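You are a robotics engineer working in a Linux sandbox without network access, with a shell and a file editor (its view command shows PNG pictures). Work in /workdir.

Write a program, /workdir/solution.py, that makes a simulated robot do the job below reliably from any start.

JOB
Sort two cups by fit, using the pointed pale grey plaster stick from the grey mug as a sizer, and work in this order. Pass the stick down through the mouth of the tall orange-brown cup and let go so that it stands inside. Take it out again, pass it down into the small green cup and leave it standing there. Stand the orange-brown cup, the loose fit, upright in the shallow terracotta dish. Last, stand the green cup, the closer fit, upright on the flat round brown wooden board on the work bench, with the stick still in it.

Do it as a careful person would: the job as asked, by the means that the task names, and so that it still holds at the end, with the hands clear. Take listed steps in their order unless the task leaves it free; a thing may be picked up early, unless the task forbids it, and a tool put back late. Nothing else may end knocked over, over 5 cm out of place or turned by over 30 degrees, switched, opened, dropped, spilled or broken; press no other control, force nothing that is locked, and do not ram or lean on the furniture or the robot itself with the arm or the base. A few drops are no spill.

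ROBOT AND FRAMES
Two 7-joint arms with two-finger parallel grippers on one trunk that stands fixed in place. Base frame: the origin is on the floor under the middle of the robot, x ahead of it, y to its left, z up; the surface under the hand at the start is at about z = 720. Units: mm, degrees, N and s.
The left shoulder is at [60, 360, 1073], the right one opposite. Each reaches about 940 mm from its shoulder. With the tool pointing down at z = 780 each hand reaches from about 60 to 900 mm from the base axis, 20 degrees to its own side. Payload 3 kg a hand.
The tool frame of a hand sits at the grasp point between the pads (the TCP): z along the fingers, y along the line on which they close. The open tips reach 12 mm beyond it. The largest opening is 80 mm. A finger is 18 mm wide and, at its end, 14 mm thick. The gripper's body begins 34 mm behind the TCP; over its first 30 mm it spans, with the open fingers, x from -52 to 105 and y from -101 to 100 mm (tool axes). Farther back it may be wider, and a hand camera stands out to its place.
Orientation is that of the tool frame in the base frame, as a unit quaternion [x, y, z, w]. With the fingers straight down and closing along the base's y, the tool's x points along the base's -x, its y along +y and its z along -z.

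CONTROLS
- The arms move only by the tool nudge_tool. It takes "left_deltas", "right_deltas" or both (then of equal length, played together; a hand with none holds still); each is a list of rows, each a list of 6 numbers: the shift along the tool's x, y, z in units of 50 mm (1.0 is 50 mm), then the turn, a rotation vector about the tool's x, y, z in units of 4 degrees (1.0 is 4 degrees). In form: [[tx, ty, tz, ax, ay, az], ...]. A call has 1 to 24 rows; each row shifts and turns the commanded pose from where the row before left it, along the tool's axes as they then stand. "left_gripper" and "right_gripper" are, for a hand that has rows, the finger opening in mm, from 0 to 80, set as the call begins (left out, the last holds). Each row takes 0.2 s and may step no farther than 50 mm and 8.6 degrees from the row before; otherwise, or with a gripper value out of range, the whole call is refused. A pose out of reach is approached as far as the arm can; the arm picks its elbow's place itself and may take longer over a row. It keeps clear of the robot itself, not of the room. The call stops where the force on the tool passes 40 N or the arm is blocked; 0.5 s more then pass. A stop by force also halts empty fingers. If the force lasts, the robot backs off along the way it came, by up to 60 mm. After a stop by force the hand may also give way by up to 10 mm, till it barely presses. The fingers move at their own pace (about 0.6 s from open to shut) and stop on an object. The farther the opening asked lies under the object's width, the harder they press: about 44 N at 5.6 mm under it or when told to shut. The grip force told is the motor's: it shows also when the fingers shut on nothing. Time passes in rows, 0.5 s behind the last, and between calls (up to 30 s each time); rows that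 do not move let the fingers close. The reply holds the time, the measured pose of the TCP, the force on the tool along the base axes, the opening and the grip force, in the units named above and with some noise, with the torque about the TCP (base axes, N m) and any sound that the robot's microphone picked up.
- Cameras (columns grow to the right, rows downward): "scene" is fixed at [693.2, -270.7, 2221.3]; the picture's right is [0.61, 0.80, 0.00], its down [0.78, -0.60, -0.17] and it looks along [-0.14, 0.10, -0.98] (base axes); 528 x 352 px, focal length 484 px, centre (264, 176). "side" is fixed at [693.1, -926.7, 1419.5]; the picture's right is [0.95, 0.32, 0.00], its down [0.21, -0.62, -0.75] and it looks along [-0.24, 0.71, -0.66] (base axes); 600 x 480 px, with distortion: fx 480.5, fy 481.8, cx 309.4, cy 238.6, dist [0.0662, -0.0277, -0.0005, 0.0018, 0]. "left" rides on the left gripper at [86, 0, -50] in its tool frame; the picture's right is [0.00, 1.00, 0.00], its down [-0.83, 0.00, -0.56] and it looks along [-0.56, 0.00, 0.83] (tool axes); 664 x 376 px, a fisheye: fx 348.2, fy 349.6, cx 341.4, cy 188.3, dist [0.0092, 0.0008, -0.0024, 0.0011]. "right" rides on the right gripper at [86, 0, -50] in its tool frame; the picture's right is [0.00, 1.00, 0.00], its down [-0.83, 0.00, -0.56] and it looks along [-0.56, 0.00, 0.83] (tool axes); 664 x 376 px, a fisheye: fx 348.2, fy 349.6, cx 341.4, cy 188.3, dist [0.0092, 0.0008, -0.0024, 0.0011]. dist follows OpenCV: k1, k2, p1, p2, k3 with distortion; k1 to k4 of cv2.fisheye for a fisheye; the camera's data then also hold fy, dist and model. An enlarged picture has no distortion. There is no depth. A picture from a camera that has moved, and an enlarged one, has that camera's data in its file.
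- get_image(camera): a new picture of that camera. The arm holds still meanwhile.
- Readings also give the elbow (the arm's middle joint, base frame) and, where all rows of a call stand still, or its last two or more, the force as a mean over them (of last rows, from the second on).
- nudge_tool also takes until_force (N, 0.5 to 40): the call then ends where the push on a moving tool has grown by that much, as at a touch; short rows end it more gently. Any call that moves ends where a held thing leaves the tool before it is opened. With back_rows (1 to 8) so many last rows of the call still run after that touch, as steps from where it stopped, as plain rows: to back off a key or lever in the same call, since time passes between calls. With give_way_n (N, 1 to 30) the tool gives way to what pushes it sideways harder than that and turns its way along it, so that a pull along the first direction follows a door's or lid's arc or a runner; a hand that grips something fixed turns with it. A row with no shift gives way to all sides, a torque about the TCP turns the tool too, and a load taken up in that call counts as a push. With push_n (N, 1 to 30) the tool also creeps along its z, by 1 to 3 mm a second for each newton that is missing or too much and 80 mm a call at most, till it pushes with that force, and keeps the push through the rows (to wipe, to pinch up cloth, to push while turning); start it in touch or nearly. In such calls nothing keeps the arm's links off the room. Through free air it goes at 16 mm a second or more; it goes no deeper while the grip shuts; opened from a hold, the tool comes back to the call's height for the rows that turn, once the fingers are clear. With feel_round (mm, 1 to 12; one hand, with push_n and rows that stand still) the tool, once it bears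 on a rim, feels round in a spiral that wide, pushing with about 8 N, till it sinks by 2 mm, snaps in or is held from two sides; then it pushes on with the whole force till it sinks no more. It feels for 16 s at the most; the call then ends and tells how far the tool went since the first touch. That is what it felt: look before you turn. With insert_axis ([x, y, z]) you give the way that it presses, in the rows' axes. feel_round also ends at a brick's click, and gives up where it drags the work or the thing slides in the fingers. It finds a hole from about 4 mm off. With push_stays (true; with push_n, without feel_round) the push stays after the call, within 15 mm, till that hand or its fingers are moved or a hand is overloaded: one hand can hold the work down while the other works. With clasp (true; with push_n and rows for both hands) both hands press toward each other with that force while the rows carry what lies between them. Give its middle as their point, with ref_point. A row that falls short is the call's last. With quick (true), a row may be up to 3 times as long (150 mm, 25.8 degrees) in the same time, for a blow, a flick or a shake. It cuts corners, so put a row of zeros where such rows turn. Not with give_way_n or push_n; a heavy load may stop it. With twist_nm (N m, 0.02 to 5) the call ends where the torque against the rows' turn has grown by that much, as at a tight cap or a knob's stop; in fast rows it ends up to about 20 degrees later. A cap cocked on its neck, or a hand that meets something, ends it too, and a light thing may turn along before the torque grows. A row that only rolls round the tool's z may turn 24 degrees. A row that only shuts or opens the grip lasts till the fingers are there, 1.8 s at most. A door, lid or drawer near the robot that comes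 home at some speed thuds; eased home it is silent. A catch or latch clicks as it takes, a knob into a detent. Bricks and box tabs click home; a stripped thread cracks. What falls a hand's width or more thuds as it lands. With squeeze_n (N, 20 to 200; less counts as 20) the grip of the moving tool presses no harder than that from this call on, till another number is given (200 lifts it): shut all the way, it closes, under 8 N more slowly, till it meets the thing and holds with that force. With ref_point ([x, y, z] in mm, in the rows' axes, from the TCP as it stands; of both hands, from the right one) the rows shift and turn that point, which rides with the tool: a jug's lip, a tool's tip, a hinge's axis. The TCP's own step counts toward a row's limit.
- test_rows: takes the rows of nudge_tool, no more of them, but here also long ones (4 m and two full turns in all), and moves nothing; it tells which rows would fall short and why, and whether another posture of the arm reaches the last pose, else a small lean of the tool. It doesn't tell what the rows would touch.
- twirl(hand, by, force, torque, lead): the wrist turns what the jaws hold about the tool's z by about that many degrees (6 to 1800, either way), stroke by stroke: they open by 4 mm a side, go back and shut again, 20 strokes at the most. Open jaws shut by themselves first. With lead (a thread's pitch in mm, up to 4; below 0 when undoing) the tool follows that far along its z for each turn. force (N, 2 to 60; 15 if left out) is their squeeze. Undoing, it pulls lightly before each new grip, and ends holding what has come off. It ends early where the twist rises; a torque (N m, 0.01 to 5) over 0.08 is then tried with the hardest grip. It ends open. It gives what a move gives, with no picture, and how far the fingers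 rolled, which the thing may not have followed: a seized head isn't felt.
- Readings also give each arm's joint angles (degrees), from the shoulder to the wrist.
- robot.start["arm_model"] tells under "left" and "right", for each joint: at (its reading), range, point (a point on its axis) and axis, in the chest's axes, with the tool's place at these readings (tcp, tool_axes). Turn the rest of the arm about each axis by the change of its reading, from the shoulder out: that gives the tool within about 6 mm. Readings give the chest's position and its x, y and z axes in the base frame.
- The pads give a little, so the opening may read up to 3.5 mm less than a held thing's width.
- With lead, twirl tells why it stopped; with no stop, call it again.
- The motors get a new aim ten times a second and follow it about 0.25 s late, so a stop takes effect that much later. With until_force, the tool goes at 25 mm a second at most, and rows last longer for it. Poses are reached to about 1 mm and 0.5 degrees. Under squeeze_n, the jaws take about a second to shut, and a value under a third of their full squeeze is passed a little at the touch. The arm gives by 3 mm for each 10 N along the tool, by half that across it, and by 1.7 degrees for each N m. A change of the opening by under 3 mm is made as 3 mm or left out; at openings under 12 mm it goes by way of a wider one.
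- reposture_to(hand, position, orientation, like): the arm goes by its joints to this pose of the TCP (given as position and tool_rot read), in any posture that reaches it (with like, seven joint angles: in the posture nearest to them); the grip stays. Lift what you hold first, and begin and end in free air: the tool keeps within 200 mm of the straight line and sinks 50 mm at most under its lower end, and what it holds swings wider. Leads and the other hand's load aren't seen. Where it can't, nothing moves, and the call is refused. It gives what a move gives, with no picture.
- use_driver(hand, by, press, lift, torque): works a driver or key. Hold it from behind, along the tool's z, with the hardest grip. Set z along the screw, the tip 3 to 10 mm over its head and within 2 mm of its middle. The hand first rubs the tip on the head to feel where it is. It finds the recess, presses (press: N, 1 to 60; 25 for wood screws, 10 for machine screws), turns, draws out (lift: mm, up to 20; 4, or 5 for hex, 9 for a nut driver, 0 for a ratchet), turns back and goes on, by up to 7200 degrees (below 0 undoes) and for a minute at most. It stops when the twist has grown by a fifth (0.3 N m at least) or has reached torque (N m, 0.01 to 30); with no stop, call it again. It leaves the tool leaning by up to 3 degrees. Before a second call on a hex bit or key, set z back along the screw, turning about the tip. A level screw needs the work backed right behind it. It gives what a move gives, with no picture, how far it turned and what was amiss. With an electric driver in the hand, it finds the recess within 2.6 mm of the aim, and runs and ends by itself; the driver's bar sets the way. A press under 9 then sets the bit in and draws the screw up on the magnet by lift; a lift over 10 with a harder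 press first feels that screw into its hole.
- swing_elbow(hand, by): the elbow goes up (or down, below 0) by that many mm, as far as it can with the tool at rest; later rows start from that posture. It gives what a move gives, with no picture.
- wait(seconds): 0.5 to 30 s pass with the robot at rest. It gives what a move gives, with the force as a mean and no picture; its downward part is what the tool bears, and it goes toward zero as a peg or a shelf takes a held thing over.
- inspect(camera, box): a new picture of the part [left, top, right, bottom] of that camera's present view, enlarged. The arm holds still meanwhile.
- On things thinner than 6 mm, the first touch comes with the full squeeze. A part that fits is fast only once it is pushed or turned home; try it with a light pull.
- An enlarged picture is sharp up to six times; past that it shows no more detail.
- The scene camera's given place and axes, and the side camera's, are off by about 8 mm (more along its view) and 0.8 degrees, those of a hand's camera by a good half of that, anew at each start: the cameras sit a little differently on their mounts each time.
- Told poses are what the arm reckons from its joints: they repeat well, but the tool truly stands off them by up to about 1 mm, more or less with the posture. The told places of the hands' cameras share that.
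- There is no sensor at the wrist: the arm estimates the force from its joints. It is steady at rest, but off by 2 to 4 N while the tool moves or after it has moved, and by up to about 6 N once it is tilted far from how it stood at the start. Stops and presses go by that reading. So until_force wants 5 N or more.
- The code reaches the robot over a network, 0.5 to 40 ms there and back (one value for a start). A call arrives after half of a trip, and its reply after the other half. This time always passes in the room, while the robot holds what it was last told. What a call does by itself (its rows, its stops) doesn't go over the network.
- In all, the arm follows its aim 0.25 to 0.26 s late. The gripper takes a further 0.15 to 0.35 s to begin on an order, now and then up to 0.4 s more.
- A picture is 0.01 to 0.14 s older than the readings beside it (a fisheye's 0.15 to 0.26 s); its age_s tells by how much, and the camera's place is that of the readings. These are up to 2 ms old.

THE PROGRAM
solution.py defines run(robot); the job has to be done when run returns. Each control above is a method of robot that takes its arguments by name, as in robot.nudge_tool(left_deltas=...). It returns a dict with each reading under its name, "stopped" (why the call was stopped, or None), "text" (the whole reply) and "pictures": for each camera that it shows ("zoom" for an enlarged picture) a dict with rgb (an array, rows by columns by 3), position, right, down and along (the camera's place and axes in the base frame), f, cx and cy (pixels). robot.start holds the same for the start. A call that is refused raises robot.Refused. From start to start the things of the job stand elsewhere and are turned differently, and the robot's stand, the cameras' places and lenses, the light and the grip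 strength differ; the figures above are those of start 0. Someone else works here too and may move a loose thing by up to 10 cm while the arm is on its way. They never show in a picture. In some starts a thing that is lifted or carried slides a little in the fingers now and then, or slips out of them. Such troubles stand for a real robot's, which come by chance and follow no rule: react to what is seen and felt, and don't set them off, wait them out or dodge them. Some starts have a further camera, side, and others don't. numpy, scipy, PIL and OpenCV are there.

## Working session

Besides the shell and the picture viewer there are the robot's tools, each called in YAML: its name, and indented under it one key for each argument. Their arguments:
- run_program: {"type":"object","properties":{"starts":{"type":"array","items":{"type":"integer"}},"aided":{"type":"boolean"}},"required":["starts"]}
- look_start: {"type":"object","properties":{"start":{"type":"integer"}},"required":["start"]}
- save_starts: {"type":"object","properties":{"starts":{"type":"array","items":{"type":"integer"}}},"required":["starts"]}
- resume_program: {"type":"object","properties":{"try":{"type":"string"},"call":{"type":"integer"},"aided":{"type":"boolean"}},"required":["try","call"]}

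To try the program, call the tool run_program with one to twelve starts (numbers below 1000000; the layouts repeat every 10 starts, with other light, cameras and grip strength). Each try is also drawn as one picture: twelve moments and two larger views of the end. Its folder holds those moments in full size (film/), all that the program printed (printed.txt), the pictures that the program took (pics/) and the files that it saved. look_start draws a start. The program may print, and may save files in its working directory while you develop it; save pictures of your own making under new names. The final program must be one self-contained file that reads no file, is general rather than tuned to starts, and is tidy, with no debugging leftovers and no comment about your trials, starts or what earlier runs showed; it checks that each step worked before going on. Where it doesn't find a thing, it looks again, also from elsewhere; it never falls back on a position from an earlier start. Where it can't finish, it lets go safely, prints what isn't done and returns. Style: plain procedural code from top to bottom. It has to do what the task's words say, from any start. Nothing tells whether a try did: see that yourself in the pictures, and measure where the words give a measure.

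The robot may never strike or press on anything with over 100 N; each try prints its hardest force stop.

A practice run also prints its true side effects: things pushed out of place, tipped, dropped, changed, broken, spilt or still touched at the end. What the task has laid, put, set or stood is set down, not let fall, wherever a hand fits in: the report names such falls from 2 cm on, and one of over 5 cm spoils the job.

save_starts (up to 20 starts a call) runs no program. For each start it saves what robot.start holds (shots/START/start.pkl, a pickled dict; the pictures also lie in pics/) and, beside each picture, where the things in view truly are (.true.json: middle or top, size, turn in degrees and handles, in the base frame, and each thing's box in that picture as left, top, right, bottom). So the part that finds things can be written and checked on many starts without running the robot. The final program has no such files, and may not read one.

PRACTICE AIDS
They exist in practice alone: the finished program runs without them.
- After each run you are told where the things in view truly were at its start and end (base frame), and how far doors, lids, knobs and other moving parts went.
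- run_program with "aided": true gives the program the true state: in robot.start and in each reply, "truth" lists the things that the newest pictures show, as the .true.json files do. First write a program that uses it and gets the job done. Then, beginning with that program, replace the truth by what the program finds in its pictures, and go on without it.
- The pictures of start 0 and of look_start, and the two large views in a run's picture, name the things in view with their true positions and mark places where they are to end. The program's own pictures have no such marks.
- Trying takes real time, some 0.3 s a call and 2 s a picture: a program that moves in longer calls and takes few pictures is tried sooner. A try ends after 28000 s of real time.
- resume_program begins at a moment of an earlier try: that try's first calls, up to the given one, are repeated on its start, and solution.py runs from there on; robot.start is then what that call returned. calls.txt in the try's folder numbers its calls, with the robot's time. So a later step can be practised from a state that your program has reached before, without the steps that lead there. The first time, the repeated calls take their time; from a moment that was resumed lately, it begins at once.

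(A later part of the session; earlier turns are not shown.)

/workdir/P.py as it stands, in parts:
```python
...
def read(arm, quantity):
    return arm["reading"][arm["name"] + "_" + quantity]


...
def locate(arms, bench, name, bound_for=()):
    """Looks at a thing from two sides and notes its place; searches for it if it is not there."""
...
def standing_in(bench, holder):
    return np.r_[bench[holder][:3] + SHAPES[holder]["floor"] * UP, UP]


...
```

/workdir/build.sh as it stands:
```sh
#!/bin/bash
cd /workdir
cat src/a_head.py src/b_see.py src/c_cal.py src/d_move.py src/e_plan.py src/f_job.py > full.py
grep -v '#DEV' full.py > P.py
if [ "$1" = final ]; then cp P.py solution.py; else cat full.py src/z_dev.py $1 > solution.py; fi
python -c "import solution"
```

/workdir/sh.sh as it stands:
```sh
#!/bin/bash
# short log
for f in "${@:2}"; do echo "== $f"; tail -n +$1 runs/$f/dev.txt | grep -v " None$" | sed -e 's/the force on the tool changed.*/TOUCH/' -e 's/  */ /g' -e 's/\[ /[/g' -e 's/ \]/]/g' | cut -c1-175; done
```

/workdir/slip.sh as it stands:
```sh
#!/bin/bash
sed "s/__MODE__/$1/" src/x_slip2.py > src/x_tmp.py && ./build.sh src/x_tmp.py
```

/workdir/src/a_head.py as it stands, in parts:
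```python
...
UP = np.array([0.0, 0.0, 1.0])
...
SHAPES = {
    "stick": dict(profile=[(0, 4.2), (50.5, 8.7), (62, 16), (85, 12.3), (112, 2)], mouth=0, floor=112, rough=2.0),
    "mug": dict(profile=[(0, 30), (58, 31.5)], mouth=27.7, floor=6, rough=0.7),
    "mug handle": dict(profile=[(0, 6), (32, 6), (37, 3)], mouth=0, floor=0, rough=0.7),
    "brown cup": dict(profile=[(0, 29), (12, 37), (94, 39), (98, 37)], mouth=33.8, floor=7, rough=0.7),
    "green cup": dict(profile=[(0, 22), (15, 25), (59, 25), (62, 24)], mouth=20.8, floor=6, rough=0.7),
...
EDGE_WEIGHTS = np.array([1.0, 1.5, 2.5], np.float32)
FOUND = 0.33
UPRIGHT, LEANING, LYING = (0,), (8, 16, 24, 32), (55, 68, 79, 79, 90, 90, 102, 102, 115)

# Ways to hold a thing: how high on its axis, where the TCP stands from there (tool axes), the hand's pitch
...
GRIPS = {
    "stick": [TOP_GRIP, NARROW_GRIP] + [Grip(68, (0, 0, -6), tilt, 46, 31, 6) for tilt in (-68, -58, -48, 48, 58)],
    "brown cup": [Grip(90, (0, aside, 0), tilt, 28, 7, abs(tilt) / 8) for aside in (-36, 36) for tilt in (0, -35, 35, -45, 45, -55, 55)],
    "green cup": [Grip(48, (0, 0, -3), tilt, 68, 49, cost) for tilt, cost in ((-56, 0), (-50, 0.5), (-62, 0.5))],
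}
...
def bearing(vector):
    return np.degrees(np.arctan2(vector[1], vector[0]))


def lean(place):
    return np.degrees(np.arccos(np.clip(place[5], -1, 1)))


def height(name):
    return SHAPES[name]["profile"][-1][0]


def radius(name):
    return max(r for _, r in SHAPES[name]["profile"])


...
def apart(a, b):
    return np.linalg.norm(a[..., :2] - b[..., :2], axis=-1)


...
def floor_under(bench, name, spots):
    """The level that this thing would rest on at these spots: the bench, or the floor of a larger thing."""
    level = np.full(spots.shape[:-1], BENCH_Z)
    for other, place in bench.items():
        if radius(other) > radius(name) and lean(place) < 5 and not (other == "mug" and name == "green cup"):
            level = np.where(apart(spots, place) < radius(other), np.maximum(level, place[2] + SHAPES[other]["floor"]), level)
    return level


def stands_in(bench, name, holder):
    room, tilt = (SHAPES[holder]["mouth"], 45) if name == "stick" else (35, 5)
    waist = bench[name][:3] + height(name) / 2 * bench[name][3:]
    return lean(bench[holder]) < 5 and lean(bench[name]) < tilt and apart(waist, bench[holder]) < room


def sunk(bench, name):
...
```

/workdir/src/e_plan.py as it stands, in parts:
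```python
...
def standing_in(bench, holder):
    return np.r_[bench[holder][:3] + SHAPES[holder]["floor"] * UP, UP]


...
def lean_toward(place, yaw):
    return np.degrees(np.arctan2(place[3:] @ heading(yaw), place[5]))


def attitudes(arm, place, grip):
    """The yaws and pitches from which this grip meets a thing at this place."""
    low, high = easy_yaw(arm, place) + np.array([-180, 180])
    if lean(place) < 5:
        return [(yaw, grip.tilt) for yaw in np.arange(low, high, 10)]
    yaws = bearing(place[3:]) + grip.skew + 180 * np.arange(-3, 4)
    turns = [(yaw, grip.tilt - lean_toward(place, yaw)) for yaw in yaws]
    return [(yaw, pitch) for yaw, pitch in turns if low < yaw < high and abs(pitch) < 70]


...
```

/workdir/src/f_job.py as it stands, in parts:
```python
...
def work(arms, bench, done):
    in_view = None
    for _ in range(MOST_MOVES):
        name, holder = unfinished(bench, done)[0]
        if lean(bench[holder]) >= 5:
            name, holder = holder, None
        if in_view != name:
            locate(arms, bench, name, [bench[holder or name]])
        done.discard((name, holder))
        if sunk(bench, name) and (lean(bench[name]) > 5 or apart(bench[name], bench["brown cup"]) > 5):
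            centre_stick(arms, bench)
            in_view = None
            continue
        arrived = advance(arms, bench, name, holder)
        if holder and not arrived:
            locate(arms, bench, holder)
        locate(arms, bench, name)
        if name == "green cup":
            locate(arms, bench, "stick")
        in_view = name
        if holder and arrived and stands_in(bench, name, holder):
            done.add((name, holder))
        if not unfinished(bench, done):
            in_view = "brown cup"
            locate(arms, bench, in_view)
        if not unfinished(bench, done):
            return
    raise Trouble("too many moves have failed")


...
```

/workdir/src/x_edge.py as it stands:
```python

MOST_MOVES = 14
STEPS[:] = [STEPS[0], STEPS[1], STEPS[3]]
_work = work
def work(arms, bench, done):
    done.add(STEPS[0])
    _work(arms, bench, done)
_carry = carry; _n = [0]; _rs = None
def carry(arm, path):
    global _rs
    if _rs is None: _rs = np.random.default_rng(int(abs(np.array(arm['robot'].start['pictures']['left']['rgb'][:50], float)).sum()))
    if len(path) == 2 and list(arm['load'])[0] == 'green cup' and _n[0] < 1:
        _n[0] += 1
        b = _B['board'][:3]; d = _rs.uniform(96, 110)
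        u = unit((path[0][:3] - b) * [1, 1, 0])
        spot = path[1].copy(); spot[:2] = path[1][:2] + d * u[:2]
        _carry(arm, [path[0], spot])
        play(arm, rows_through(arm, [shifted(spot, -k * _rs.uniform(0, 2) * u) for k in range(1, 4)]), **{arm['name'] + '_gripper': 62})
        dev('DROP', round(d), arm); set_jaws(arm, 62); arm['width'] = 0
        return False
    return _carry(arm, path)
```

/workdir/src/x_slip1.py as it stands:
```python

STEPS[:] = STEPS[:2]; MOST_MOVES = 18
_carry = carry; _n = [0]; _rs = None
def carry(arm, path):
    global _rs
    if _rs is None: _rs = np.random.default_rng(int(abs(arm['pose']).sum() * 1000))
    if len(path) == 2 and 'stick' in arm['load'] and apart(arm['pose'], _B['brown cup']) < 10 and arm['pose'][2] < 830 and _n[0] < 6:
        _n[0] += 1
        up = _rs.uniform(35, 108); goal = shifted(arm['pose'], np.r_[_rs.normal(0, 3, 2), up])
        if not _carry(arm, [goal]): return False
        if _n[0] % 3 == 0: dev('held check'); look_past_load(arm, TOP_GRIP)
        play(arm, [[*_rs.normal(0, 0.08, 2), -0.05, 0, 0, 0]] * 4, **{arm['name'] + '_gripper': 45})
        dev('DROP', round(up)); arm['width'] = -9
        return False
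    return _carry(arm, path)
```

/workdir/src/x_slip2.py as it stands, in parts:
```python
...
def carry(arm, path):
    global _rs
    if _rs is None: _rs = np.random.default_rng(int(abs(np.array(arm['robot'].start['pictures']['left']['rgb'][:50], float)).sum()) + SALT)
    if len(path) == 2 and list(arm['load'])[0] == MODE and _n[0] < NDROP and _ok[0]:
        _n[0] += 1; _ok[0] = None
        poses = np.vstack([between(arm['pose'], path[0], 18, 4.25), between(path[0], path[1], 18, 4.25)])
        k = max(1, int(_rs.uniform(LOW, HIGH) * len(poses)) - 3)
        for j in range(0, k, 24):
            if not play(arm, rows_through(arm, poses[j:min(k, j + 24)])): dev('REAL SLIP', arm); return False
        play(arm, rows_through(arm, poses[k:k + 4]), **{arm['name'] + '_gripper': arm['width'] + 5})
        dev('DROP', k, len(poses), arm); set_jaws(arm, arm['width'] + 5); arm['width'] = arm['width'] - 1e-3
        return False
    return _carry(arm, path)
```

View /workdir/runs/027_start45/film.png

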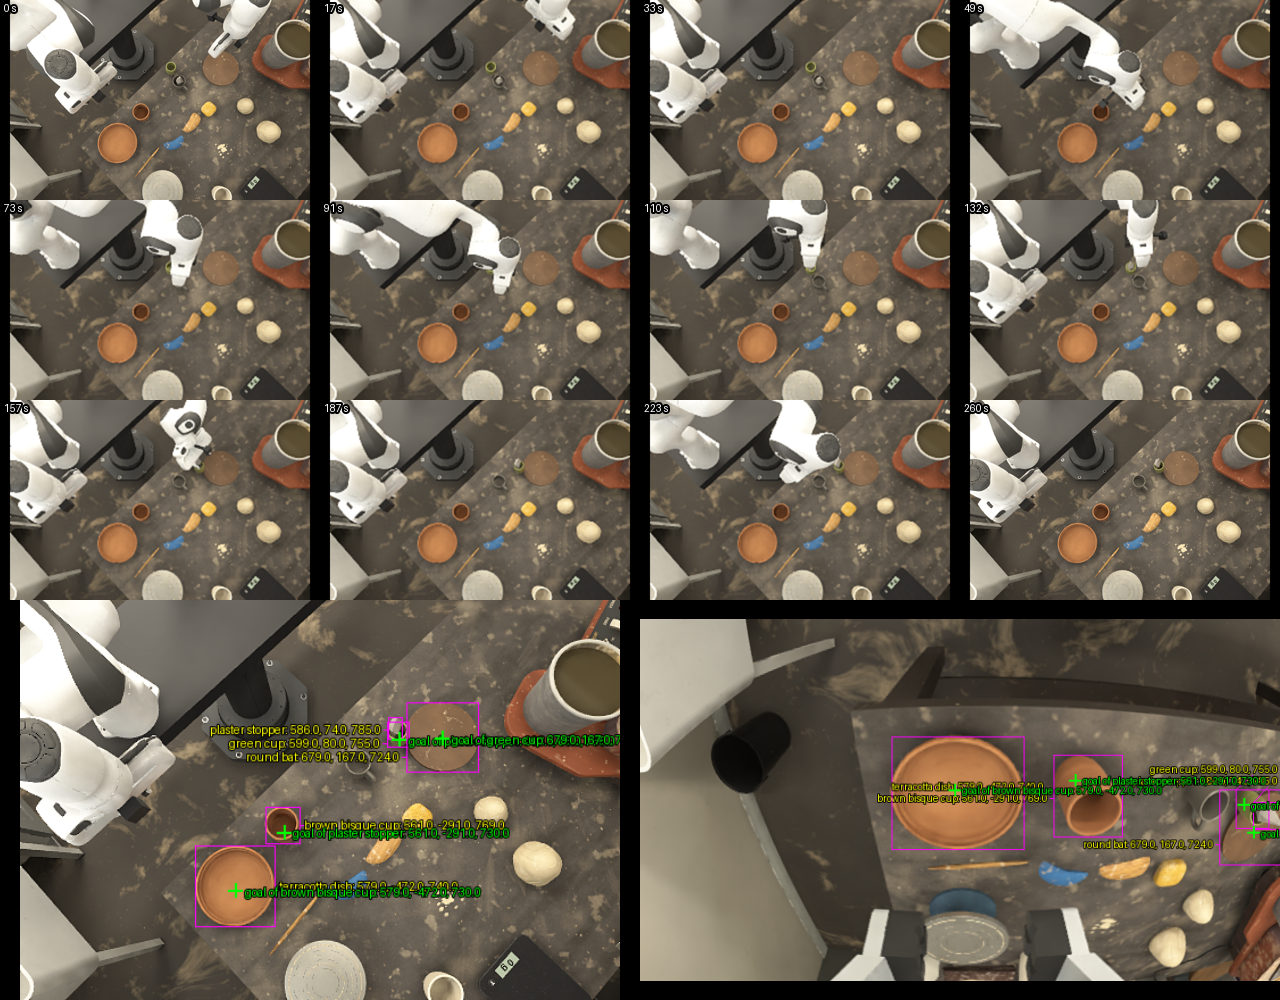

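```bash
cd /workdir && python - <<'EOF'
import re
def sub(f, a, b):
    s = open(f).read(); assert s.count(a) == 1, (f, a, s.count(a)); open(f, 'w').write(s.replace(a, b))
sub('src/a_head.py', "FOUND = 0.33\n", "FOUND = 0.33\nASKEW = 27\n")
sub('src/a_head.py', "if radius(other) > radius(name) and lean(place) < 5 and", "if radius(other) > radius(name) and lean(place) < ASKEW and")
sub('src/a_head.py', """    waist = bench[name][:3] + height(name) / 2 * bench[name][3:]
    return lean(bench[holder]) < 5 and lean(bench[name]) < tilt and apart(waist, bench[holder]) < room
""", """    waist = bench[name][:3] + height(name) / 2 * bench[name][3:]
    off_axis = np.linalg.norm(np.cross(waist - bench[holder][:3], bench[holder][3:]))
    return lean(bench[holder]) < ASKEW and lean(bench[name]) < tilt and off_axis < room
""")
sub('src/e_plan.py', """    return np.r_[bench[holder][:3] + SHAPES[holder]["floor"] * UP, UP]
""", """    return bench[holder] + np.r_[SHAPES[holder]["floor"] * bench[holder][3:], 0, 0, 0]
""")
sub('src/e_plan.py', """    if lean(place) < 5:
        return [(yaw, grip.tilt) for yaw in np.arange(low, high, 10)]
    yaws = bearing(place[3:]) + grip.skew + 180 * np.arange(-3, 4)
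    turns = [(yaw, grip.tilt - lean_toward(place, yaw)) for yaw in yaws]
    return [(yaw, pitch) for yaw, pitch in turns if low < yaw < high and abs(pitch) < 70]
""", """    if lean(place) < (ASKEW if grip in GRIPS["green cup"] else 5):
        yaws = np.arange(low, high, 10)
    else:
        yaws = bearing(place[3:]) + grip.skew + 180 * np.arange(-3, 4)
    turns = [(yaw, grip.tilt - lean_toward(place, yaw)) for yaw in yaws]
    return [(yaw, pitch) for yaw, pitch in turns if low <= yaw < high and abs(pitch) < 70]
""")
EOF
grep -n "standing_in" src/*.py; ./build.sh src/x_edge.py
```

```text
src/e_plan.py:22:def standing_in(bench, holder):
src/e_plan.py:36:    goal = standing_in(bench, holder) if holder else free_spot(bench, name)
src/e_plan.py:112:    upright = {rider: standing_in(bench, name) for rider in riders(bench, name)}
src/e_plan.py:116:        options = [(grip, pose) for grip, pose in ways(arm, bench, standing_in(bench, "brown cup"), [NARROW_GRIP], points, arm["pose"][3])
src/f_job.py:23:        centred = holding_pose(standing_in(bench, "brown cup"), grip, *pose[3:])
src/f_job.py:134:    stick, goal = bench["stick"], standing_in(bench, "brown cup")
src/x_pinch.py:27:            found = plan(arm, bench, 'stick', standing_in(bench, 'green cup'))
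src/x_pinch.py:47:        bench['stick'] = standing_in(bench, 'brown cup')
```

run_program:
  starts: [44,45,46,47]
  aided: true

```text
start 44: the program ran to its end; ended at 355 s after 260 calls; force stops 0; side effects: none; picture: runs/028_start44/film.png
truly, at the start (base frame, mm): plaster stopper middle [630.0, -50.0, 782.0], turned -90.0 degrees; brown bisque cup middle [576.0, -262.0, 769.0], turned 127.0 degrees; green cup middle [666.0, 32.0, 751.0], turned -10.0 degrees; terracotta dish middle [635.0, -521.0, 740.0], turned -33.0 degrees; round bat middle [648.0, 338.0, 724.0], turned 48.0 degrees; grey mug middle [649.0, -50.0, 749.0], turned 0.0 degrees; water pail middle [878.0, 358.0, 907.0], turned -90.0 degrees
truly, at the end (base frame, mm): plaster stopper middle [651.0, 340.0, 792.0], turned -60.0 degrees; brown bisque cup middle [576.0, -262.0, 769.0], turned 127.0 degrees; green cup middle [646.0, 337.0, 760.0], turned 2.0 degrees; terracotta dish middle [635.0, -521.0, 740.0], turned -33.0 degrees; round bat middle [648.0, 338.0, 724.0], turned 48.0 degrees
truly, parts that move: wheel speed knob turns from 0 (shut) to 200 (open) degrees: 0 at the start, 0 to 0 on the way, 0 at the end; wheel direction switch turns from 14 (shut) to -14 (open) degrees: 14 at the start, 14 to 14 on the way, 14 at the end; wheel power switch turns from 14 (shut) to -14 (open) degrees: 14 at the start, 14 to 14 on the way, 14 at the end; banding wheel head turns from 0 (shut) to 360 (open) degrees: -0 at the start, -0 to -0 on the way, -0 at the end
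Done: the brown cup stands in the dish, the green cup with the stick on the board.

start 45: the program ran to its end; ended at 271 s after 189 calls; force stops 0; side effects: green cup tipped; green cup was dropped, not set down; green cup was let fall 8 cm into its place; picture: runs/028_start45/film.png
truly, at the start (base frame, mm): plaster stopper middle [580.0, -50.0, 782.0], turned -90.0 degrees; brown bisque cup middle [561.0, -291.0, 769.0], turned 41.0 degrees; green cup middle [500.0, -26.0, 751.0], turned -94.0 degrees; terracotta dish middle [579.0, -472.0, 740.0], turned 97.0 degrees; round bat middle [679.0, 167.0, 724.0], turned 120.0 degrees; water pail middle [828.0, 358.0, 907.0], turned -90.0 degrees; grey mug middle [599.0, -50.0, 749.0], turned 0.0 degrees; throwing sponge middle [780.0, -40.0, 732.0]; small porcelain lump middle [900.0, 101.0, 750.0]; wooden rib middle [773.0, -149.0, 723.0], turned -78.0 degrees
truly, at the end (base frame, mm): plaster stopper middle [569.0, 7.0, 738.0], turned -38.0 degrees; brown bisque cup middle [561.0, -291.0, 769.0], turned 41.0 degrees; green cup middle [591.0, 43.0, 744.0], turned 152.0 degrees; terracotta dish middle [579.0, -472.0, 740.0], turned 97.0 degrees; round bat middle [679.0, 167.0, 724.0], turned 120.0 degrees
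truly, parts that move: wheel speed knob turns from 0 (shut) to 200 (open) degrees: 0 at the start, 0 to 0 on the way, 0 at the end; wheel direction switch turns from 14 (shut) to -14 (open) degrees: 14 at the start, 14 to 14 on the way, 14 at the end; wheel power switch turns from 14 (shut) to -14 (open) degrees: 14 at the start, 14 to 14 on the way, 14 at the end; banding wheel head turns from 0 (shut) to 360 (open) degrees: -0 at the start, -0 to -0 on the way, -0 at the end; mister trigger turns from 0 (shut) to 20 (open) degrees: -0 at the start, -0 to -0 on the way, -0 at the end
Not done: standing the green cup on the board.

start 46: the program ran to its end; ended at 309 s after 221 calls; force stops 0; side effects: none; picture: runs/028_start46/film.png
truly, at the start (base frame, mm): plaster stopper middle [580.0, -50.0, 782.0], turned -90.0 degrees; brown bisque cup middle [624.0, -203.0, 769.0], turned -77.0 degrees; green cup middle [699.0, -4.0, 751.0], turned 140.0 degrees; terracotta dish middle [601.0, -487.0, 740.0], turned -3.0 degrees; round bat middle [612.0, 304.0, 724.0], turned -30.0 degrees; grey mug middle [599.0, -50.0, 749.0], turned 0.0 degrees; water pail middle [829.0, 358.0, 907.0], turned -90.0 degrees; throwing sponge middle [780.0, -40.0, 732.0]
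truly, at the end (base frame, mm): plaster stopper middle [610.0, 297.0, 791.0], turned -172.0 degrees; brown bisque cup middle [624.0, -203.0, 769.0], turned -77.0 degrees; green cup middle [611.0, 301.0, 760.0], turned 113.0 degrees; terracotta dish middle [601.0, -487.0, 740.0], turned -3.0 degrees; round bat middle [612.0, 304.0, 724.0], turned -30.0 degrees
truly, parts that move: wheel speed knob turns from 0 (shut) to 200 (open) degrees: 0 at the start, 0 to 0 on the way, 0 at the end; wheel direction switch turns from 14 (shut) to -14 (open) degrees: 14 at the start, 14 to 14 on the way, 14 at the end; wheel power switch turns from 14 (shut) to -14 (open) degrees: 14 at the start, 14 to 14 on the way, 14 at the end; banding wheel head turns from 0 (shut) to 360 (open) degrees: -0 at the start, -0 to -0 on the way, -0 at the end; mister trigger turns from 0 (shut) to 20 (open) degrees: -0 at the start, -0 to -0 on the way, -0 at the end
Done: the brown cup stands in the dish, the green cup with the stick on the board.

start 47: the program ran to its end; ended at 253 s after 184 calls; force stops 0; side effects: none; picture: runs/028_start47/film.png
truly, at the start (base frame, mm): plaster stopper middle [580.0, 0.0, 782.0], turned -90.0 degrees; brown bisque cup middle [505.0, -209.0, 769.0], turned -31.0 degrees; green cup middle [612.0, 132.0, 751.0], turned -48.0 degrees; terracotta dish middle [554.0, -420.0, 740.0], turned -42.0 degrees; round bat middle [624.0, 337.0, 724.0], turned 75.0 degrees; water pail middle [828.0, 408.0, 907.0], turned -90.0 degrees; grey mug middle [599.0, 0.0, 749.0], turned 0.0 degrees; throwing sponge middle [780.0, 10.0, 732.0]; small porcelain lump middle [900.0, 151.0, 750.0]; wooden modeling stick middle [745.0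, -390.0, 724.0], turned -85.0 degrees
truly, at the end (base frame, mm): plaster stopper middle [624.0, 337.0, 790.0], turned -118.0 degrees; brown bisque cup middle [505.0, -209.0, 769.0], turned -31.0 degrees; green cup middle [626.0, 335.0, 760.0], turned -63.0 degrees; terracotta dish middle [554.0, -420.0, 740.0], turned -42.0 degrees; round bat middle [624.0, 337.0, 724.0], turned 74.0 degrees
truly, parts that move: wheel speed knob turns from 0 (shut) to 200 (open) degrees: 0 at the start, 0 to 0 on the way, 0 at the end; wheel direction switch turns from 14 (shut) to -14 (open) degrees: 14 at the start, 14 to 14 on the way, 14 at the end; wheel power switch turns from 14 (shut) to -14 (open) degrees: 14 at the start, 14 to 14 on the way, 14 at the end; banding wheel head turns from 0 (shut) to 360 (open) degrees: -0 at the start, -0 to -0 on the way, -0 at the end; mister trigger turns from 0 (shut) to 20 (open) degrees: -0 at the start, -0 to -0 on the way, -0 at the end
Done: the brown cup stands in the dish, the green cup with the stick on the board.
```

```bash
cd /workdir && ./sh.sh 24 028_start44 028_start45 028_start46 028_start47 | cut -c1-190
```

```text
== 028_start44
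154s c108 DROP 105 left [651.9 234. 795.8 -197.5 -56.2] w 61.7 0.5 F [1.0, -2.7, 0.9] 
171s c121 neighbour 0.21 #13 green cup [650.6 226.1 720.] 0.42 err [-0.4 1.1 -5.] tilt 15
171s c121 locate #14 board [649.1 337.1 720.] 0.64 err [1.1 -0.9 0.5] 
177s c127 locate #15 green cup [650.4 232. 725.8] lean 15@-86 0.51 err [0. -1.1 -0.3] tilt 15
184s c133 locate #16 stick [647.4 214.1 732.5] lean 10@-32 0.66 err [1.9 -1.3 3.6] tilt 15
184s c135 plan green cup board left (48, (0, 0, -3), -56, 68, 49, 0, 0) [648.9 218.4 773.5 -157.2 -61.]
196s c140 confirm tipped #17 green cup [650.4 232. 725.8] lean 15@-86 0.51 err [0. -1.1 -0.3] tilt 15
202s c144 take green cup True (48, (0, 0, -3), -56, 68, 49, 0, 0) [648.9 218.4 773.5 -157.2 -61.] left [649.4 218. 773.3 -157.3 -61.] w 67.7 0.0 F [1.0, -1.6, 0.5] 
204s c145 shut green cup left [649.7 218.2 774.6 -157.4 -61.] w 53.1 32.1 F [1.6, -1.3, 4.7] 
206s c147 carry failed left [649.3 218.1 794. -157.4 -60.9] w 49.5 32.3 F [2.4, -1.2, -2.2] 
221s c159 locate #18 board [648.9 337.3 720.] 0.64 err [0.9 -0.7 0.5] 
228s c165 locate #19 green cup [652.2 225.1 724.7] lean 12@-85 0.52 err [0.7 -0.5 0.] tilt 12
235s c171 locate #20 stick [663.4 217.1 732.1] lean 18@-137 0.69 err [-1.6 -1.9 1.2] tilt 22
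235s c173 plan green cup board left (48, (0, 0, -3), -56, 68, 49, 0, 0) [650.6 213.9 773.1 -157.8 -59.8]
247s c178 confirm tipped #21 green cup [652.2 225.1 724.7] lean 12@-85 0.53 err [0.7 -0.5 0.] tilt 12
253s c182 take green cup True (48, (0, 0, -3), -56, 68, 49, 0, 0) [650.6 213.9 773.1 -157.8 -59.8] left [651. 214.5 772.8 -157.6 -60.] w 68.6 0.2 F [2.0, -1.8, 1.6] 
255s c183 shut green cup left [651.4 214.9 773.8 -157.6 -59.7] w 51.8 32.3 F [2.2, -2.4, 3.9] 
256s c185 carry failed left [650.8 215. 794.5 -157.7 -59.5] w 48.8 32.1 F [2.8, -0.5, -0.5] 
272s c197 neighbour 0.18 #22 green cup [656.1 220.1 720.] 0.49 err [0.1 -0.9 0.] 
272s c197 locate #23 board [648.9 337.6 720.] 0.65 err [0.9 -0.4 0.5] 
279s c203 locate #24 green cup [656.2 220.1 720.] 0.60 err [0.2 -0.9 0.] 
285s c209 locate #25 stick [653.9 211.7 727.] lean 13@59 0.68 err [1.7 -3.2 -1.5] tilt 11
285s c211 plan green cup board left (48, (0, 0, -3), -56, 68, 49, 0, 0) [653.8 219.6 769.7 -168.2 -56.]
296s c216 confirm #26 green cup [656.3 220.5 720.] 0.52 err [0.3 -0.5 0.] 
302s c220 take green cup True (48, (0, 0, -3), -56, 68, 49, 0, 0) [653.8 219.9 769.7 -168.2 -56.] left [653.5 219.3 770.3 -168. -56.1] w 67.7 0.1 F [1.8, -1.3, 1.7] 
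304s c221 shut green cup left [653.8 220. 770.1 -168.5 -55.7] w 48.2 33.2 F [1.6, -1.2, 1.5] 
308s c226 confirm #27 board [647. 337. 720.] 0.55 err [-1. -1. 0.5] 
314s c230 lower [644.5 336.5 779.1 -167.2 -55.7] left [644.4 336.8 779.2 -167.2 -55.7] w 48.2 32.7 F [3.3, -1.0, 2.0] TOUCH
329s c242 locate #28 green cup [646.3 336.2 729.] 0.50 err [0.3 -0.8 0.] 
337s c248 locate #29 stick [642.4 331.6 735.9] lean 12@30 0.70 err [1.6 -2.6 -1.4] tilt 11
350s c256 locate #30 brown cup [576.8 -263. 720.] 0.68 err [0.8 -1. 0.] 
Done: the brown cup stands in the dish, the green cup with the stick on the board.
== 028_start45
155s c108 DROP 99 left [610.8 98. 844.3 -172.4 -56.2] w 61.8 0.1 F [-0.5, -0.2, -1.2] 
171s c121 neighbour 0.12 #13 green cup [596.9 51.7 720.] 0.33 err [5.9 8.7 7.] tilt 88
171s c121 locate #14 board [678.8 168.6 720.] 0.62 err [-0.2 1.6 0.5] 
178s c127 locate #15 green cup [610.1 69.8 744.3] lean 87@-128 0.62 err [-0.1 2.5 1.7] tilt 88
185s c133 locate #16 green cup [610.1 69.4 744.4] lean 88@-128 0.64 err [-0.1 2. 1.6] tilt 88
192s c139 locate #17 stick [608.6 42.8 723.] lean 46@-151 0.20 err [4.6 16.4 24.2] tilt 102
212s c153 hunt #18 stick [817.9 -508.6 765.8] lean 113@-56 0.29 err [277.7 -558.3 5.8] tilt 102
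235s c169 hunt #19 stick [599.1 54. 748.] lean 101@-124 0.29 err [-0.5 1.3 -0.5] tilt 102
261s c185 hunt #20 stick [538.7 -619.4 722.1] lean 30@-96 0.32 err [-33.2 -654.3 32.6] tilt 102
Stopped: the stick is nowhere to be seen.
Not done: standing the stick in the green cup.
Not done: standing the green cup on the board.
== 028_start46
152s c105 DROP 108 right [637.1 201.2 796.3 175.3 -56.3] w 61.7 0.1 F [3.5, -2.4, 1.5] 
174s c120 locate #13 board [612.3 304.2 720.] 0.57 err [0.3 0.2 0.5] 
180s c126 locate #14 green cup [639.2 206.1 726.3] lean 17@-75 0.50 err [-0.6 0.5 0.] tilt 17
188s c132 locate #15 stick [636.9 202.1 733.9] lean 22@-64 0.63 err [-1.8 -0.9 0.7] tilt 28
188s c134 plan green cup board left (48, (0, 0, -3), -56, 68, 49, 0, 0) [640.4 191.5 773.8 -149.9 -60.6]
197s c139 confirm tipped #16 green cup [639.2 206.1 726.3] lean 17@-75 0.50 err [-0.6 0.5 0.] tilt 17
203s c143 take green cup True (48, (0, 0, -3), -56, 68, 49, 0, 0) [640.4 191.5 773.8 -149.9 -60.6] left [640.7 191.3 774. -150.2 -60.6] w 68.0 0.1 F [3.3, 0.0, -1.3] 
205s c144 shut green cup left [641.7 190.9 776.2 -149.9 -60.9] w 51.5 32.5 F [2.1, -0.4, 5.5] 
207s c146 carry failed left [640.7 191.5 793.4 -150.1 -60.5] w 48.5 32.2 F [2.9, -1.0, -3.2] 
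222s c158 locate #17 board [611.5 304.5 720.] 0.61 err [-0.5 0.5 0.5] 
229s c164 locate #18 green cup [640.9 196.7 724.9] lean 13@-79 0.49 err [-0.8 0.9 0.1] tilt 13
236s c170 locate #19 stick [637.9 194.5 732.4] lean 20@-81 0.60 err [-1. -1.5 -0.1] tilt 24
236s c172 plan green cup board left (48, (0, 0, -3), -56, 68, 49, 0, 0) [640.7 184.9 773.2 -150.7 -60.1]
248s c177 confirm tipped #20 green cup [640.9 196.7 724.9] lean 13@-79 0.47 err [-0.8 0.9 0.1] tilt 13
254s c181 take green cup True (48, (0, 0, -3), -56, 68, 49, 0, 0) [640.7 184.9 773.2 -150.7 -60.1] left [641.1 184.5 772.6 -150.7 -59.9] w 67.7 0.0 F [3.0, -0.6, -0.1] 
256s c182 shut green cup left [641.1 185. 772.4 -150.6 -60.1] w 47.9 33.1 F [2.9, -1.9, -1.0] 
260s c187 confirm #21 board [610. 303.5 720.] 0.58 err [-2. -0.5 0.5] 
265s c191 lower [608.5 299.3 777.4 -170.8 -56.] left [608.3 299.2 779.5 -170.5 -56.4] w 47.9 32.4 F [2.3, -0.1, -1.5] TOUCH
281s c203 locate #22 green cup [610.8 300.8 729.] 0.50 err [-0.2 -0.2 0.] 
288s c209 locate #23 stick [605.6 312.6 736.2] lean 16@-78 0.66 err [-1. 0.3 -1.1] tilt 16
303s c217 locate #24 brown cup [623.4 -203.4 720.] 0.69 err [-0.6 -0.4 0.] 
Done: the brown cup stands in the dish, the green cup with the stick on the board.
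== 028_start47
149s c104 shut green cup left [610. 130.6 770.1 -147.2 -55.7] w 48.3 29.5 F [-1.9, -1.0, 0.5] 
153s c108 DROP 106 left [615.4 234.7 796.5 -167.1 -56.] w 62.3 0.2 F [0.3, -1.7, 1.4] 
170s c121 neighbour 0.25 #14 green cup [615.4 225.6 720.] 0.42 err [-0.6 1.6 -5.] tilt 15
170s c121 locate #15 board [623.8 337. 720.] 0.60 err [-0.2 -0. 0.5] 
176s c127 locate #16 green cup [616.3 232.6 725.8] lean 15@-95 0.51 err [-0.4 0.5 -0.3] tilt 15
183s c133 locate #17 stick [615.5 218.3 732.6] lean 12@-98 0.66 err [-1.1 -1.2 3.4] tilt 16
183s c135 plan green cup board left (48, (0, 0, -3), -56, 68, 49, 0, 0) [612.7 219.5 773.6 -167.9 -60.5]
195s c140 confirm tipped #18 green cup [616.3 232.6 725.8] lean 15@-95 0.52 err [-0.4 0.5 -0.3] tilt 15
201s c144 take green cup True (48, (0, 0, -3), -56, 68, 49, 0, 0) [612.7 219.5 773.6 -167.9 -60.5] left [612.7 220.2 773.1 -167.5 -60.2] w 68.3 0.0 F [-1.0, -1.9, 1.5] 
203s c145 shut green cup left [613.3 220.7 775. -167.3 -60.5] w 47.8 29.9 F [-1.2, 0.3, 5.8] 
207s c150 confirm #19 board [623.6 336.3 720.] 0.52 err [-0.4 -0.7 0.5] 
213s c154 lower [622.9 332.7 779.5 -167.3 -55.8] left [623.4 332.4 777. -167.3 -56.1] w 47.6 29.3 F [0.5, 0.0, 0.8] TOUCH
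228s c166 locate #20 green cup [625.9 334.9 729.] 0.59 err [-0.1 -0.1 0.] 
235s c172 locate #21 stick [625.4 318.8 736.3] lean 18@98 0.49 err [-1.1 -1. -0.5] tilt 18
247s c180 locate #22 brown cup [505.2 -208.1 720.] 0.70 err [0.2 0.9 0.] 
Done: the brown cup stands in the dish, the green cup with the stick on the board.
```

```bash
cd /workdir && grep -h "shut\|lower\|carry failed" runs/021_*/dev.txt runs/019_*/dev.txt 2>/dev/null| sed -e 's/\[[^]]*\]//g' -e 's/  */ /g' | cut -c1-110 | head -70; grep -n 'arm\["width"\]' src/*.py
```

```text
80s c63 shut stick right w 26.1 31.6 F 
96s c72 lower right w 26.0 31.6 F the force on the tool changed by as much as w
126s c102 shut stick right w 25.7 32.1 F 
142s c111 lower right w 24.6 32.2 F the force on the tool changed by as much as w
177s c141 shut brown cup right w 6.0 31.7 F 
190s c150 lower right w 5.1 31.9 F the force on the tool changed by as much as w
232s c182 shut green cup left w 48.7 31.9 F 
244s c191 lower left w 48.7 32.2 F the force on the tool changed by as much as w
81s c63 shut stick right w 25.8 28.9 F 
96s c72 lower right w 25.8 29.1 F the force on the tool changed by as much as w
124s c102 shut stick right w 25.8 29.7 F 
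140s c111 lower right w 25.8 29.0 F the force on the tool changed by as much as w
174s c141 shut brown cup right w 6.7 28.9 F 
187s c150 lower right w 6.7 28.8 F the force on the tool changed by as much as w
227s c180 shut green cup right w 49.0 29.4 F 
239s c189 lower right w 49.0 29.4 F the force on the tool changed by as much as w
82s c63 shut stick right w 25.9 29.1 F 
96s c72 lower right w 23.7 28.9 F the force on the tool changed by as much as w
124s c102 shut stick right w 25.9 29.0 F 
140s c111 lower right w 24.1 28.8 F the force on the tool changed by as much as w
198s c161 shut brown cup right w 5.9 28.6 F 
210s c170 lower right w 5.9 29.5 F the force on the tool changed by as much as w
251s c206 shut green cup left w 48.8 29.0 F 
264s c219 lower left w 48.8 29.0 F the force on the tool changed by as much as w
81s c63 shut stick right w 25.5 31.0 F 
95s c72 lower right w 24.3 31.1 F the force on the tool changed by as much as w
123s c102 shut stick right w 25.8 31.0 F 
138s c111 lower right w 25.8 31.2 F the force on the tool changed by as much as w
172s c141 shut brown cup right w 4.9 30.5 F 
184s c150 lower right w 4.8 30.8 F the force on the tool changed by as much as w
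225s c182 shut green cup left w 48.3 30.7 F 
237s c191 lower left w 48.3 30.5 F the force on the tool changed by as much as w
83s c63 shut stick right w 25.7 27.0 F 
97s c72 lower right w 25.7 27.0 F the force on the tool changed by as much as w
132s c106 shut stick right w 25.7 27.0 F 
169s c142 shut stick right w 26.0 26.2 F 
206s c177 shut stick right w 0.0 20.8 F 
369s c328 shut stick right w 26.0 26.3 F 
445s c399 shut stick right w 25.5 27.2 F 
524s c472 shut stick right w 25.5 26.8 F 
565s c508 shut stick right w 0.0 21.1 F 
88s c63 shut stick right w 26.3 27.0 F 
103s c72 lower right w 26.3 26.6 F the force on the tool changed by as much as w
138s c106 shut stick right w 25.5 27.3 F 
177s c142 shut stick right w 25.5 27.1 F 
250s c212 shut stick right w 25.5 26.7 F 
327s c282 shut stick right w 26.3 26.9 F 
403s c351 shut stick right w 0.0 20.8 F 
487s c424 shut stick right w 0.0 20.2 F 
610s c535 shut stick right w 26.3 26.9 F 
src/f_job.py:28:        arm["width"] = set_jaws(arm, 0)
src/f_job.py:30:        if abs(arm["width"] - grip.width) < 3 + grip.width / 7:
src/f_job.py:40:    return abs(read(arm, "gripper_width") - arm["width"]) < 3
src/f_job.py:126:        let_go(arm, bench, arm["width"] + 4.5 if grip in (TOP_GRIP, NARROW_GRIP) else grip.opening)
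src/f_job.py:128:        give_up_load(arm, bench, max(grip.opening, arm["width"] + 4.5))
src/f_job.py:236:            give_up_load(arm, bench, arm["width"] + 10)
```

```bash
cd /workdir && python - <<'EOF'
def sub(f, a, b):
    s = open(f).read(); assert s.count(a) == 1, (f, a, s.count(a)); open(f, 'w').write(s.replace(a, b))
sub('src/f_job.py', """    return abs(read(arm, "gripper_width") - arm["width"]) < 3
""", """    \"\"\"A load that settles or slides narrows the grip a little; one that has gone lets the jaws shut.\"\"\"
    return read(arm, "gripper_width") > 0.75 * arm["width"] - 2 and "left the tool" not in (arm["reading"]["stopped"] or "")
""")
sub('src/f_job.py', """        if name == "green cup":
            locate(arms, bench, "stick")
""", """        if name == "green cup" and lean(bench[name]) < ASKEW:
            locate(arms, bench, "stick")
        elif name == "green cup":
            # A toppled cup hides most of the stick, which is looked for again once the cup is up.
            bench["stick"] = standing_in(bench, name)
""")
for f in ('src/x_edge.py', 'src/x_slip2.py', 'src/x_slip1.py'):
    s = open(f).read()
    s = s.replace("arm['width'] = 0\n", "_gone[0] = True\n").replace("arm['width'] = arm['width'] - 1e-3", "_gone[0] = True").replace("arm['width'] = -9", "_gone[0] = True")
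    s += """
_gone = [False]; _sh = still_held; _tk = take
def still_held(arm): return _sh(arm) and not _gone[0]
def take(*a):
    _gone[0] = False; return _tk(*a)
"""
    open(f, 'w').write(s)
s = open('src/x_edge.py').read()
s = s.replace("spot[:2] = path[1][:2] + d * u[:2]", "spot[:2] = path[1][:2] + d * u[:2]; spot[2] = max(spot[2], _rs.uniform(835, 870))").replace("_rs.uniform(96, 110)", "_rs.uniform(96, 106)")
open('src/x_topple.py', 'w').write(s)
EOF
./build.sh src/x_topple.py
```

```text
(no output)
```

run_program:
  starts: [45,48,49,50]
  aided: true

```text
start 45: the program ran to its end; ended at 619 s after 440 calls; force stops 0; side effects: plaster stopper on the floor; picture: runs/029_start45/film.png
truly, at the start (base frame, mm): plaster stopper middle [580.0, -50.0, 782.0], turned -90.0 degrees; brown bisque cup middle [561.0, -291.0, 769.0], turned 41.0 degrees; green cup middle [500.0, -26.0, 751.0], turned -94.0 degrees; terracotta dish middle [579.0, -472.0, 740.0], turned 97.0 degrees; round bat middle [679.0, 167.0, 724.0], turned 120.0 degrees; water pail middle [828.0, 358.0, 907.0], turned -90.0 degrees; grey mug middle [599.0, -50.0, 749.0], turned 0.0 degrees; throwing sponge middle [780.0, -40.0, 732.0]; small porcelain lump middle [900.0, 101.0, 750.0]; wooden rib middle [773.0, -149.0, 723.0], turned -78.0 degrees
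truly, at the end (base frame, mm): plaster stopper middle [331.0, 291.0, 15.0], turned -81.0 degrees; brown bisque cup middle [561.0, -291.0, 769.0], turned 41.0 degrees; green cup middle [559.0, 53.0, 751.0], turned -49.0 degrees; terracotta dish middle [579.0, -472.0, 740.0], turned 97.0 degrees; round bat middle [679.0, 167.0, 724.0], turned 120.0 degrees
truly, parts that move: wheel speed knob turns from 0 (shut) to 200 (open) degrees: 0 at the start, 0 to 0 on the way, 0 at the end; wheel direction switch turns from 14 (shut) to -14 (open) degrees: 14 at the start, 14 to 14 on the way, 14 at the end; wheel power switch turns from 14 (shut) to -14 (open) degrees: 14 at the start, 14 to 14 on the way, 14 at the end; banding wheel head turns from 0 (shut) to 360 (open) degrees: -0 at the start, -0 to -0 on the way, -0 at the end; mister trigger turns from 0 (shut) to 20 (open) degrees: -0 at the start, -0 to -0 on the way, -0 at the end; clay scale tare button slides from 0 (shut) to 2 (open) mm: -0 at the start, -0 to -0 on the way, -0 at the end
Not done: standing the green cup on the board.

start 48: the program ran to its end; ended at 264 s after 198 calls; force stops 0; side effects: none; picture: runs/029_start48/film.png
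truly, at the start (base frame, mm): plaster stopper middle [580.0, -50.0, 782.0], turned -90.0 degrees; brown bisque cup middle [640.0, -188.0, 769.0], turned 57.0 degrees; green cup middle [688.0, 85.0, 751.0], turned 108.0 degrees; terracotta dish middle [572.0, -425.0, 740.0], turned 8.0 degrees; round bat middle [576.0, 473.0, 724.0], turned -1.0 degrees; water pail middle [829.0, 358.0, 907.0], turned -90.0 degrees; grey mug middle [599.0, -50.0, 749.0], turned 0.0 degrees; rubber kidney rib middle [779.0, -282.0, 723.0], turned -110.0 degrees; wooden rib middle [773.0, -149.0, 723.0], turned -78.0 degrees; wooden modeling stick middle [745.0, -440.0, 724.0], turned -85.0 degrees; throwing sponge middle [780.0, -40.0, 732.0]
truly, at the end (base frame, mm): plaster stopper middle [575.0, 474.0, 791.0], turned -27.0 degrees; brown bisque cup middle [640.0, -188.0, 769.0], turned 57.0 degrees; green cup middle [575.0, 470.0, 760.0], turned 131.0 degrees; terracotta dish middle [572.0, -425.0, 740.0], turned 8.0 degrees; round bat middle [576.0, 473.0, 724.0], turned -1.0 degrees
truly, parts that move: wheel speed knob turns from 0 (shut) to 200 (open) degrees: 0 at the start, 0 to 0 on the way, 0 at the end; wheel direction switch turns from 14 (shut) to -14 (open) degrees: 14 at the start, 14 to 14 on the way, 14 at the end; wheel power switch turns from 14 (shut) to -14 (open) degrees: 14 at the start, 14 to 14 on the way, 14 at the end; banding wheel head turns from 0 (shut) to 360 (open) degrees: -0 at the start, -0 to -0 on the way, -0 at the end
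Done: the brown cup stands in the dish, the green cup with the stick on the board.

start 49: the program ran to its end; ended at 522 s after 462 calls; force stops 0; side effects: none; picture: runs/029_start49/film.png
truly, at the start (base frame, mm): plaster stopper middle [630.0, -50.0, 782.0], turned -90.0 degrees; brown bisque cup middle [568.0, -162.0, 769.0], turned 133.0 degrees; green cup middle [558.0, 42.0, 751.0], turned 61.0 degrees; terracotta dish middle [604.0, -347.0, 740.0], turned -167.0 degrees; round bat middle [708.0, 380.0, 724.0], turned -75.0 degrees; water pail middle [879.0, 358.0, 907.0], turned -90.0 degrees; grey mug middle [649.0, -50.0, 749.0], turned 0.0 degrees; wooden modeling stick middle [795.0, -440.0, 724.0], turned -85.0 degrees; rubber kidney rib middle [829.0, -282.0, 723.0], turned -110.0 degrees
truly, at the end (base frame, mm): plaster stopper middle [701.0, 384.0, 792.0], turned -11.0 degrees; brown bisque cup middle [568.0, -162.0, 769.0], turned 133.0 degrees; green cup middle [706.0, 380.0, 760.0], turned 177.0 degrees; terracotta dish middle [604.0, -347.0, 740.0], turned -167.0 degrees; round bat middle [708.0, 380.0, 724.0], turned -75.0 degrees
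truly, parts that move: wheel speed knob turns from 0 (shut) to 200 (open) degrees: 0 at the start, 0 to 0 on the way, 0 at the end; wheel direction switch turns from 14 (shut) to -14 (open) degrees: 14 at the start, 14 to 14 on the way, 14 at the end; wheel power switch turns from 14 (shut) to -14 (open) degrees: 14 at the start, 14 to 14 on the way, 14 at the end; banding wheel head turns from 0 (shut) to 360 (open) degrees: -0 at the start, -0 to -0 on the way, -0 at the end
Done: the brown cup stands in the dish, the green cup with the stick on the board.

start 50: the program ran to its end; ended at 532 s after 401 calls; force stops 0; side effects: none; picture: runs/029_start50/film.png
truly, at the start (base frame, mm): plaster stopper middle [530.0, -100.0, 782.0], turned -90.0 degrees; brown bisque cup middle [483.0, -214.0, 769.0], turned -173.0 degrees; green cup middle [431.0, -9.0, 751.0], turned -175.0 degrees; terracotta dish middle [563.0, -469.0, 740.0], turned 7.0 degrees; round bat middle [573.0, 216.0, 724.0], turned 97.0 degrees; water pail middle [779.0, 308.0, 907.0], turned -90.0 degrees; small porcelain lump middle [850.0, 51.0, 750.0]; rubber kidney rib middle [729.0, -332.0, 723.0], turned -110.0 degrees; wooden modeling stick middle [695.0, -490.0, 724.0], turned -85.0 degrees; grey mug middle [549.0, -100.0, 749.0], turned 0.0 degrees; banding wheel head middle [830.0, -520.0, 796.0], turned to -0.0 degrees (shut 0.0, open 360.0); throwing sponge middle [730.0, -90.0, 732.0]; wooden rib middle [723.0, -199.0, 723.0], turned -78.0 degrees; wheel speed knob middle [772.0, 514.0, 836.0], turned to 0.0 degrees (shut 0.0, open 200.0); banding wheel middle [830.0, -520.0, 749.0], turned -90.0 degrees
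truly, at the end (base frame, mm): plaster stopper middle [570.0, 215.0, 792.0], turned -68.0 degrees; brown bisque cup middle [483.0, -214.0, 769.0], turned -173.0 degrees; green cup middle [571.0, 216.0, 760.0], turned -158.0 degrees; terracotta dish middle [563.0, -469.0, 740.0], turned 7.0 degrees; round bat middle [573.0, 216.0, 724.0], turned 97.0 degrees
truly, parts that move: banding wheel head turns from 0 (shut) to 360 (open) degrees: -0 at the start, -0 to -0 on the way, -0 at the end; wheel speed knob turns from 0 (shut) to 200 (open) degrees: 0 at the start, 0 to 0 on the way, 0 at the end; wheel direction switch turns from 14 (shut) to -14 (open) degrees: 14 at the start, 14 to 14 on the way, 14 at the end; wheel power switch turns from 14 (shut) to -14 (open) degrees: 14 at the start, 14 to 14 on the way, 14 at the end; mister trigger turns from 0 (shut) to 20 (open) degrees: -0 at the start, -0 to -0 on the way, -0 at the end
Done: the brown cup stands in the dish, the green cup with the stick on the board.
```

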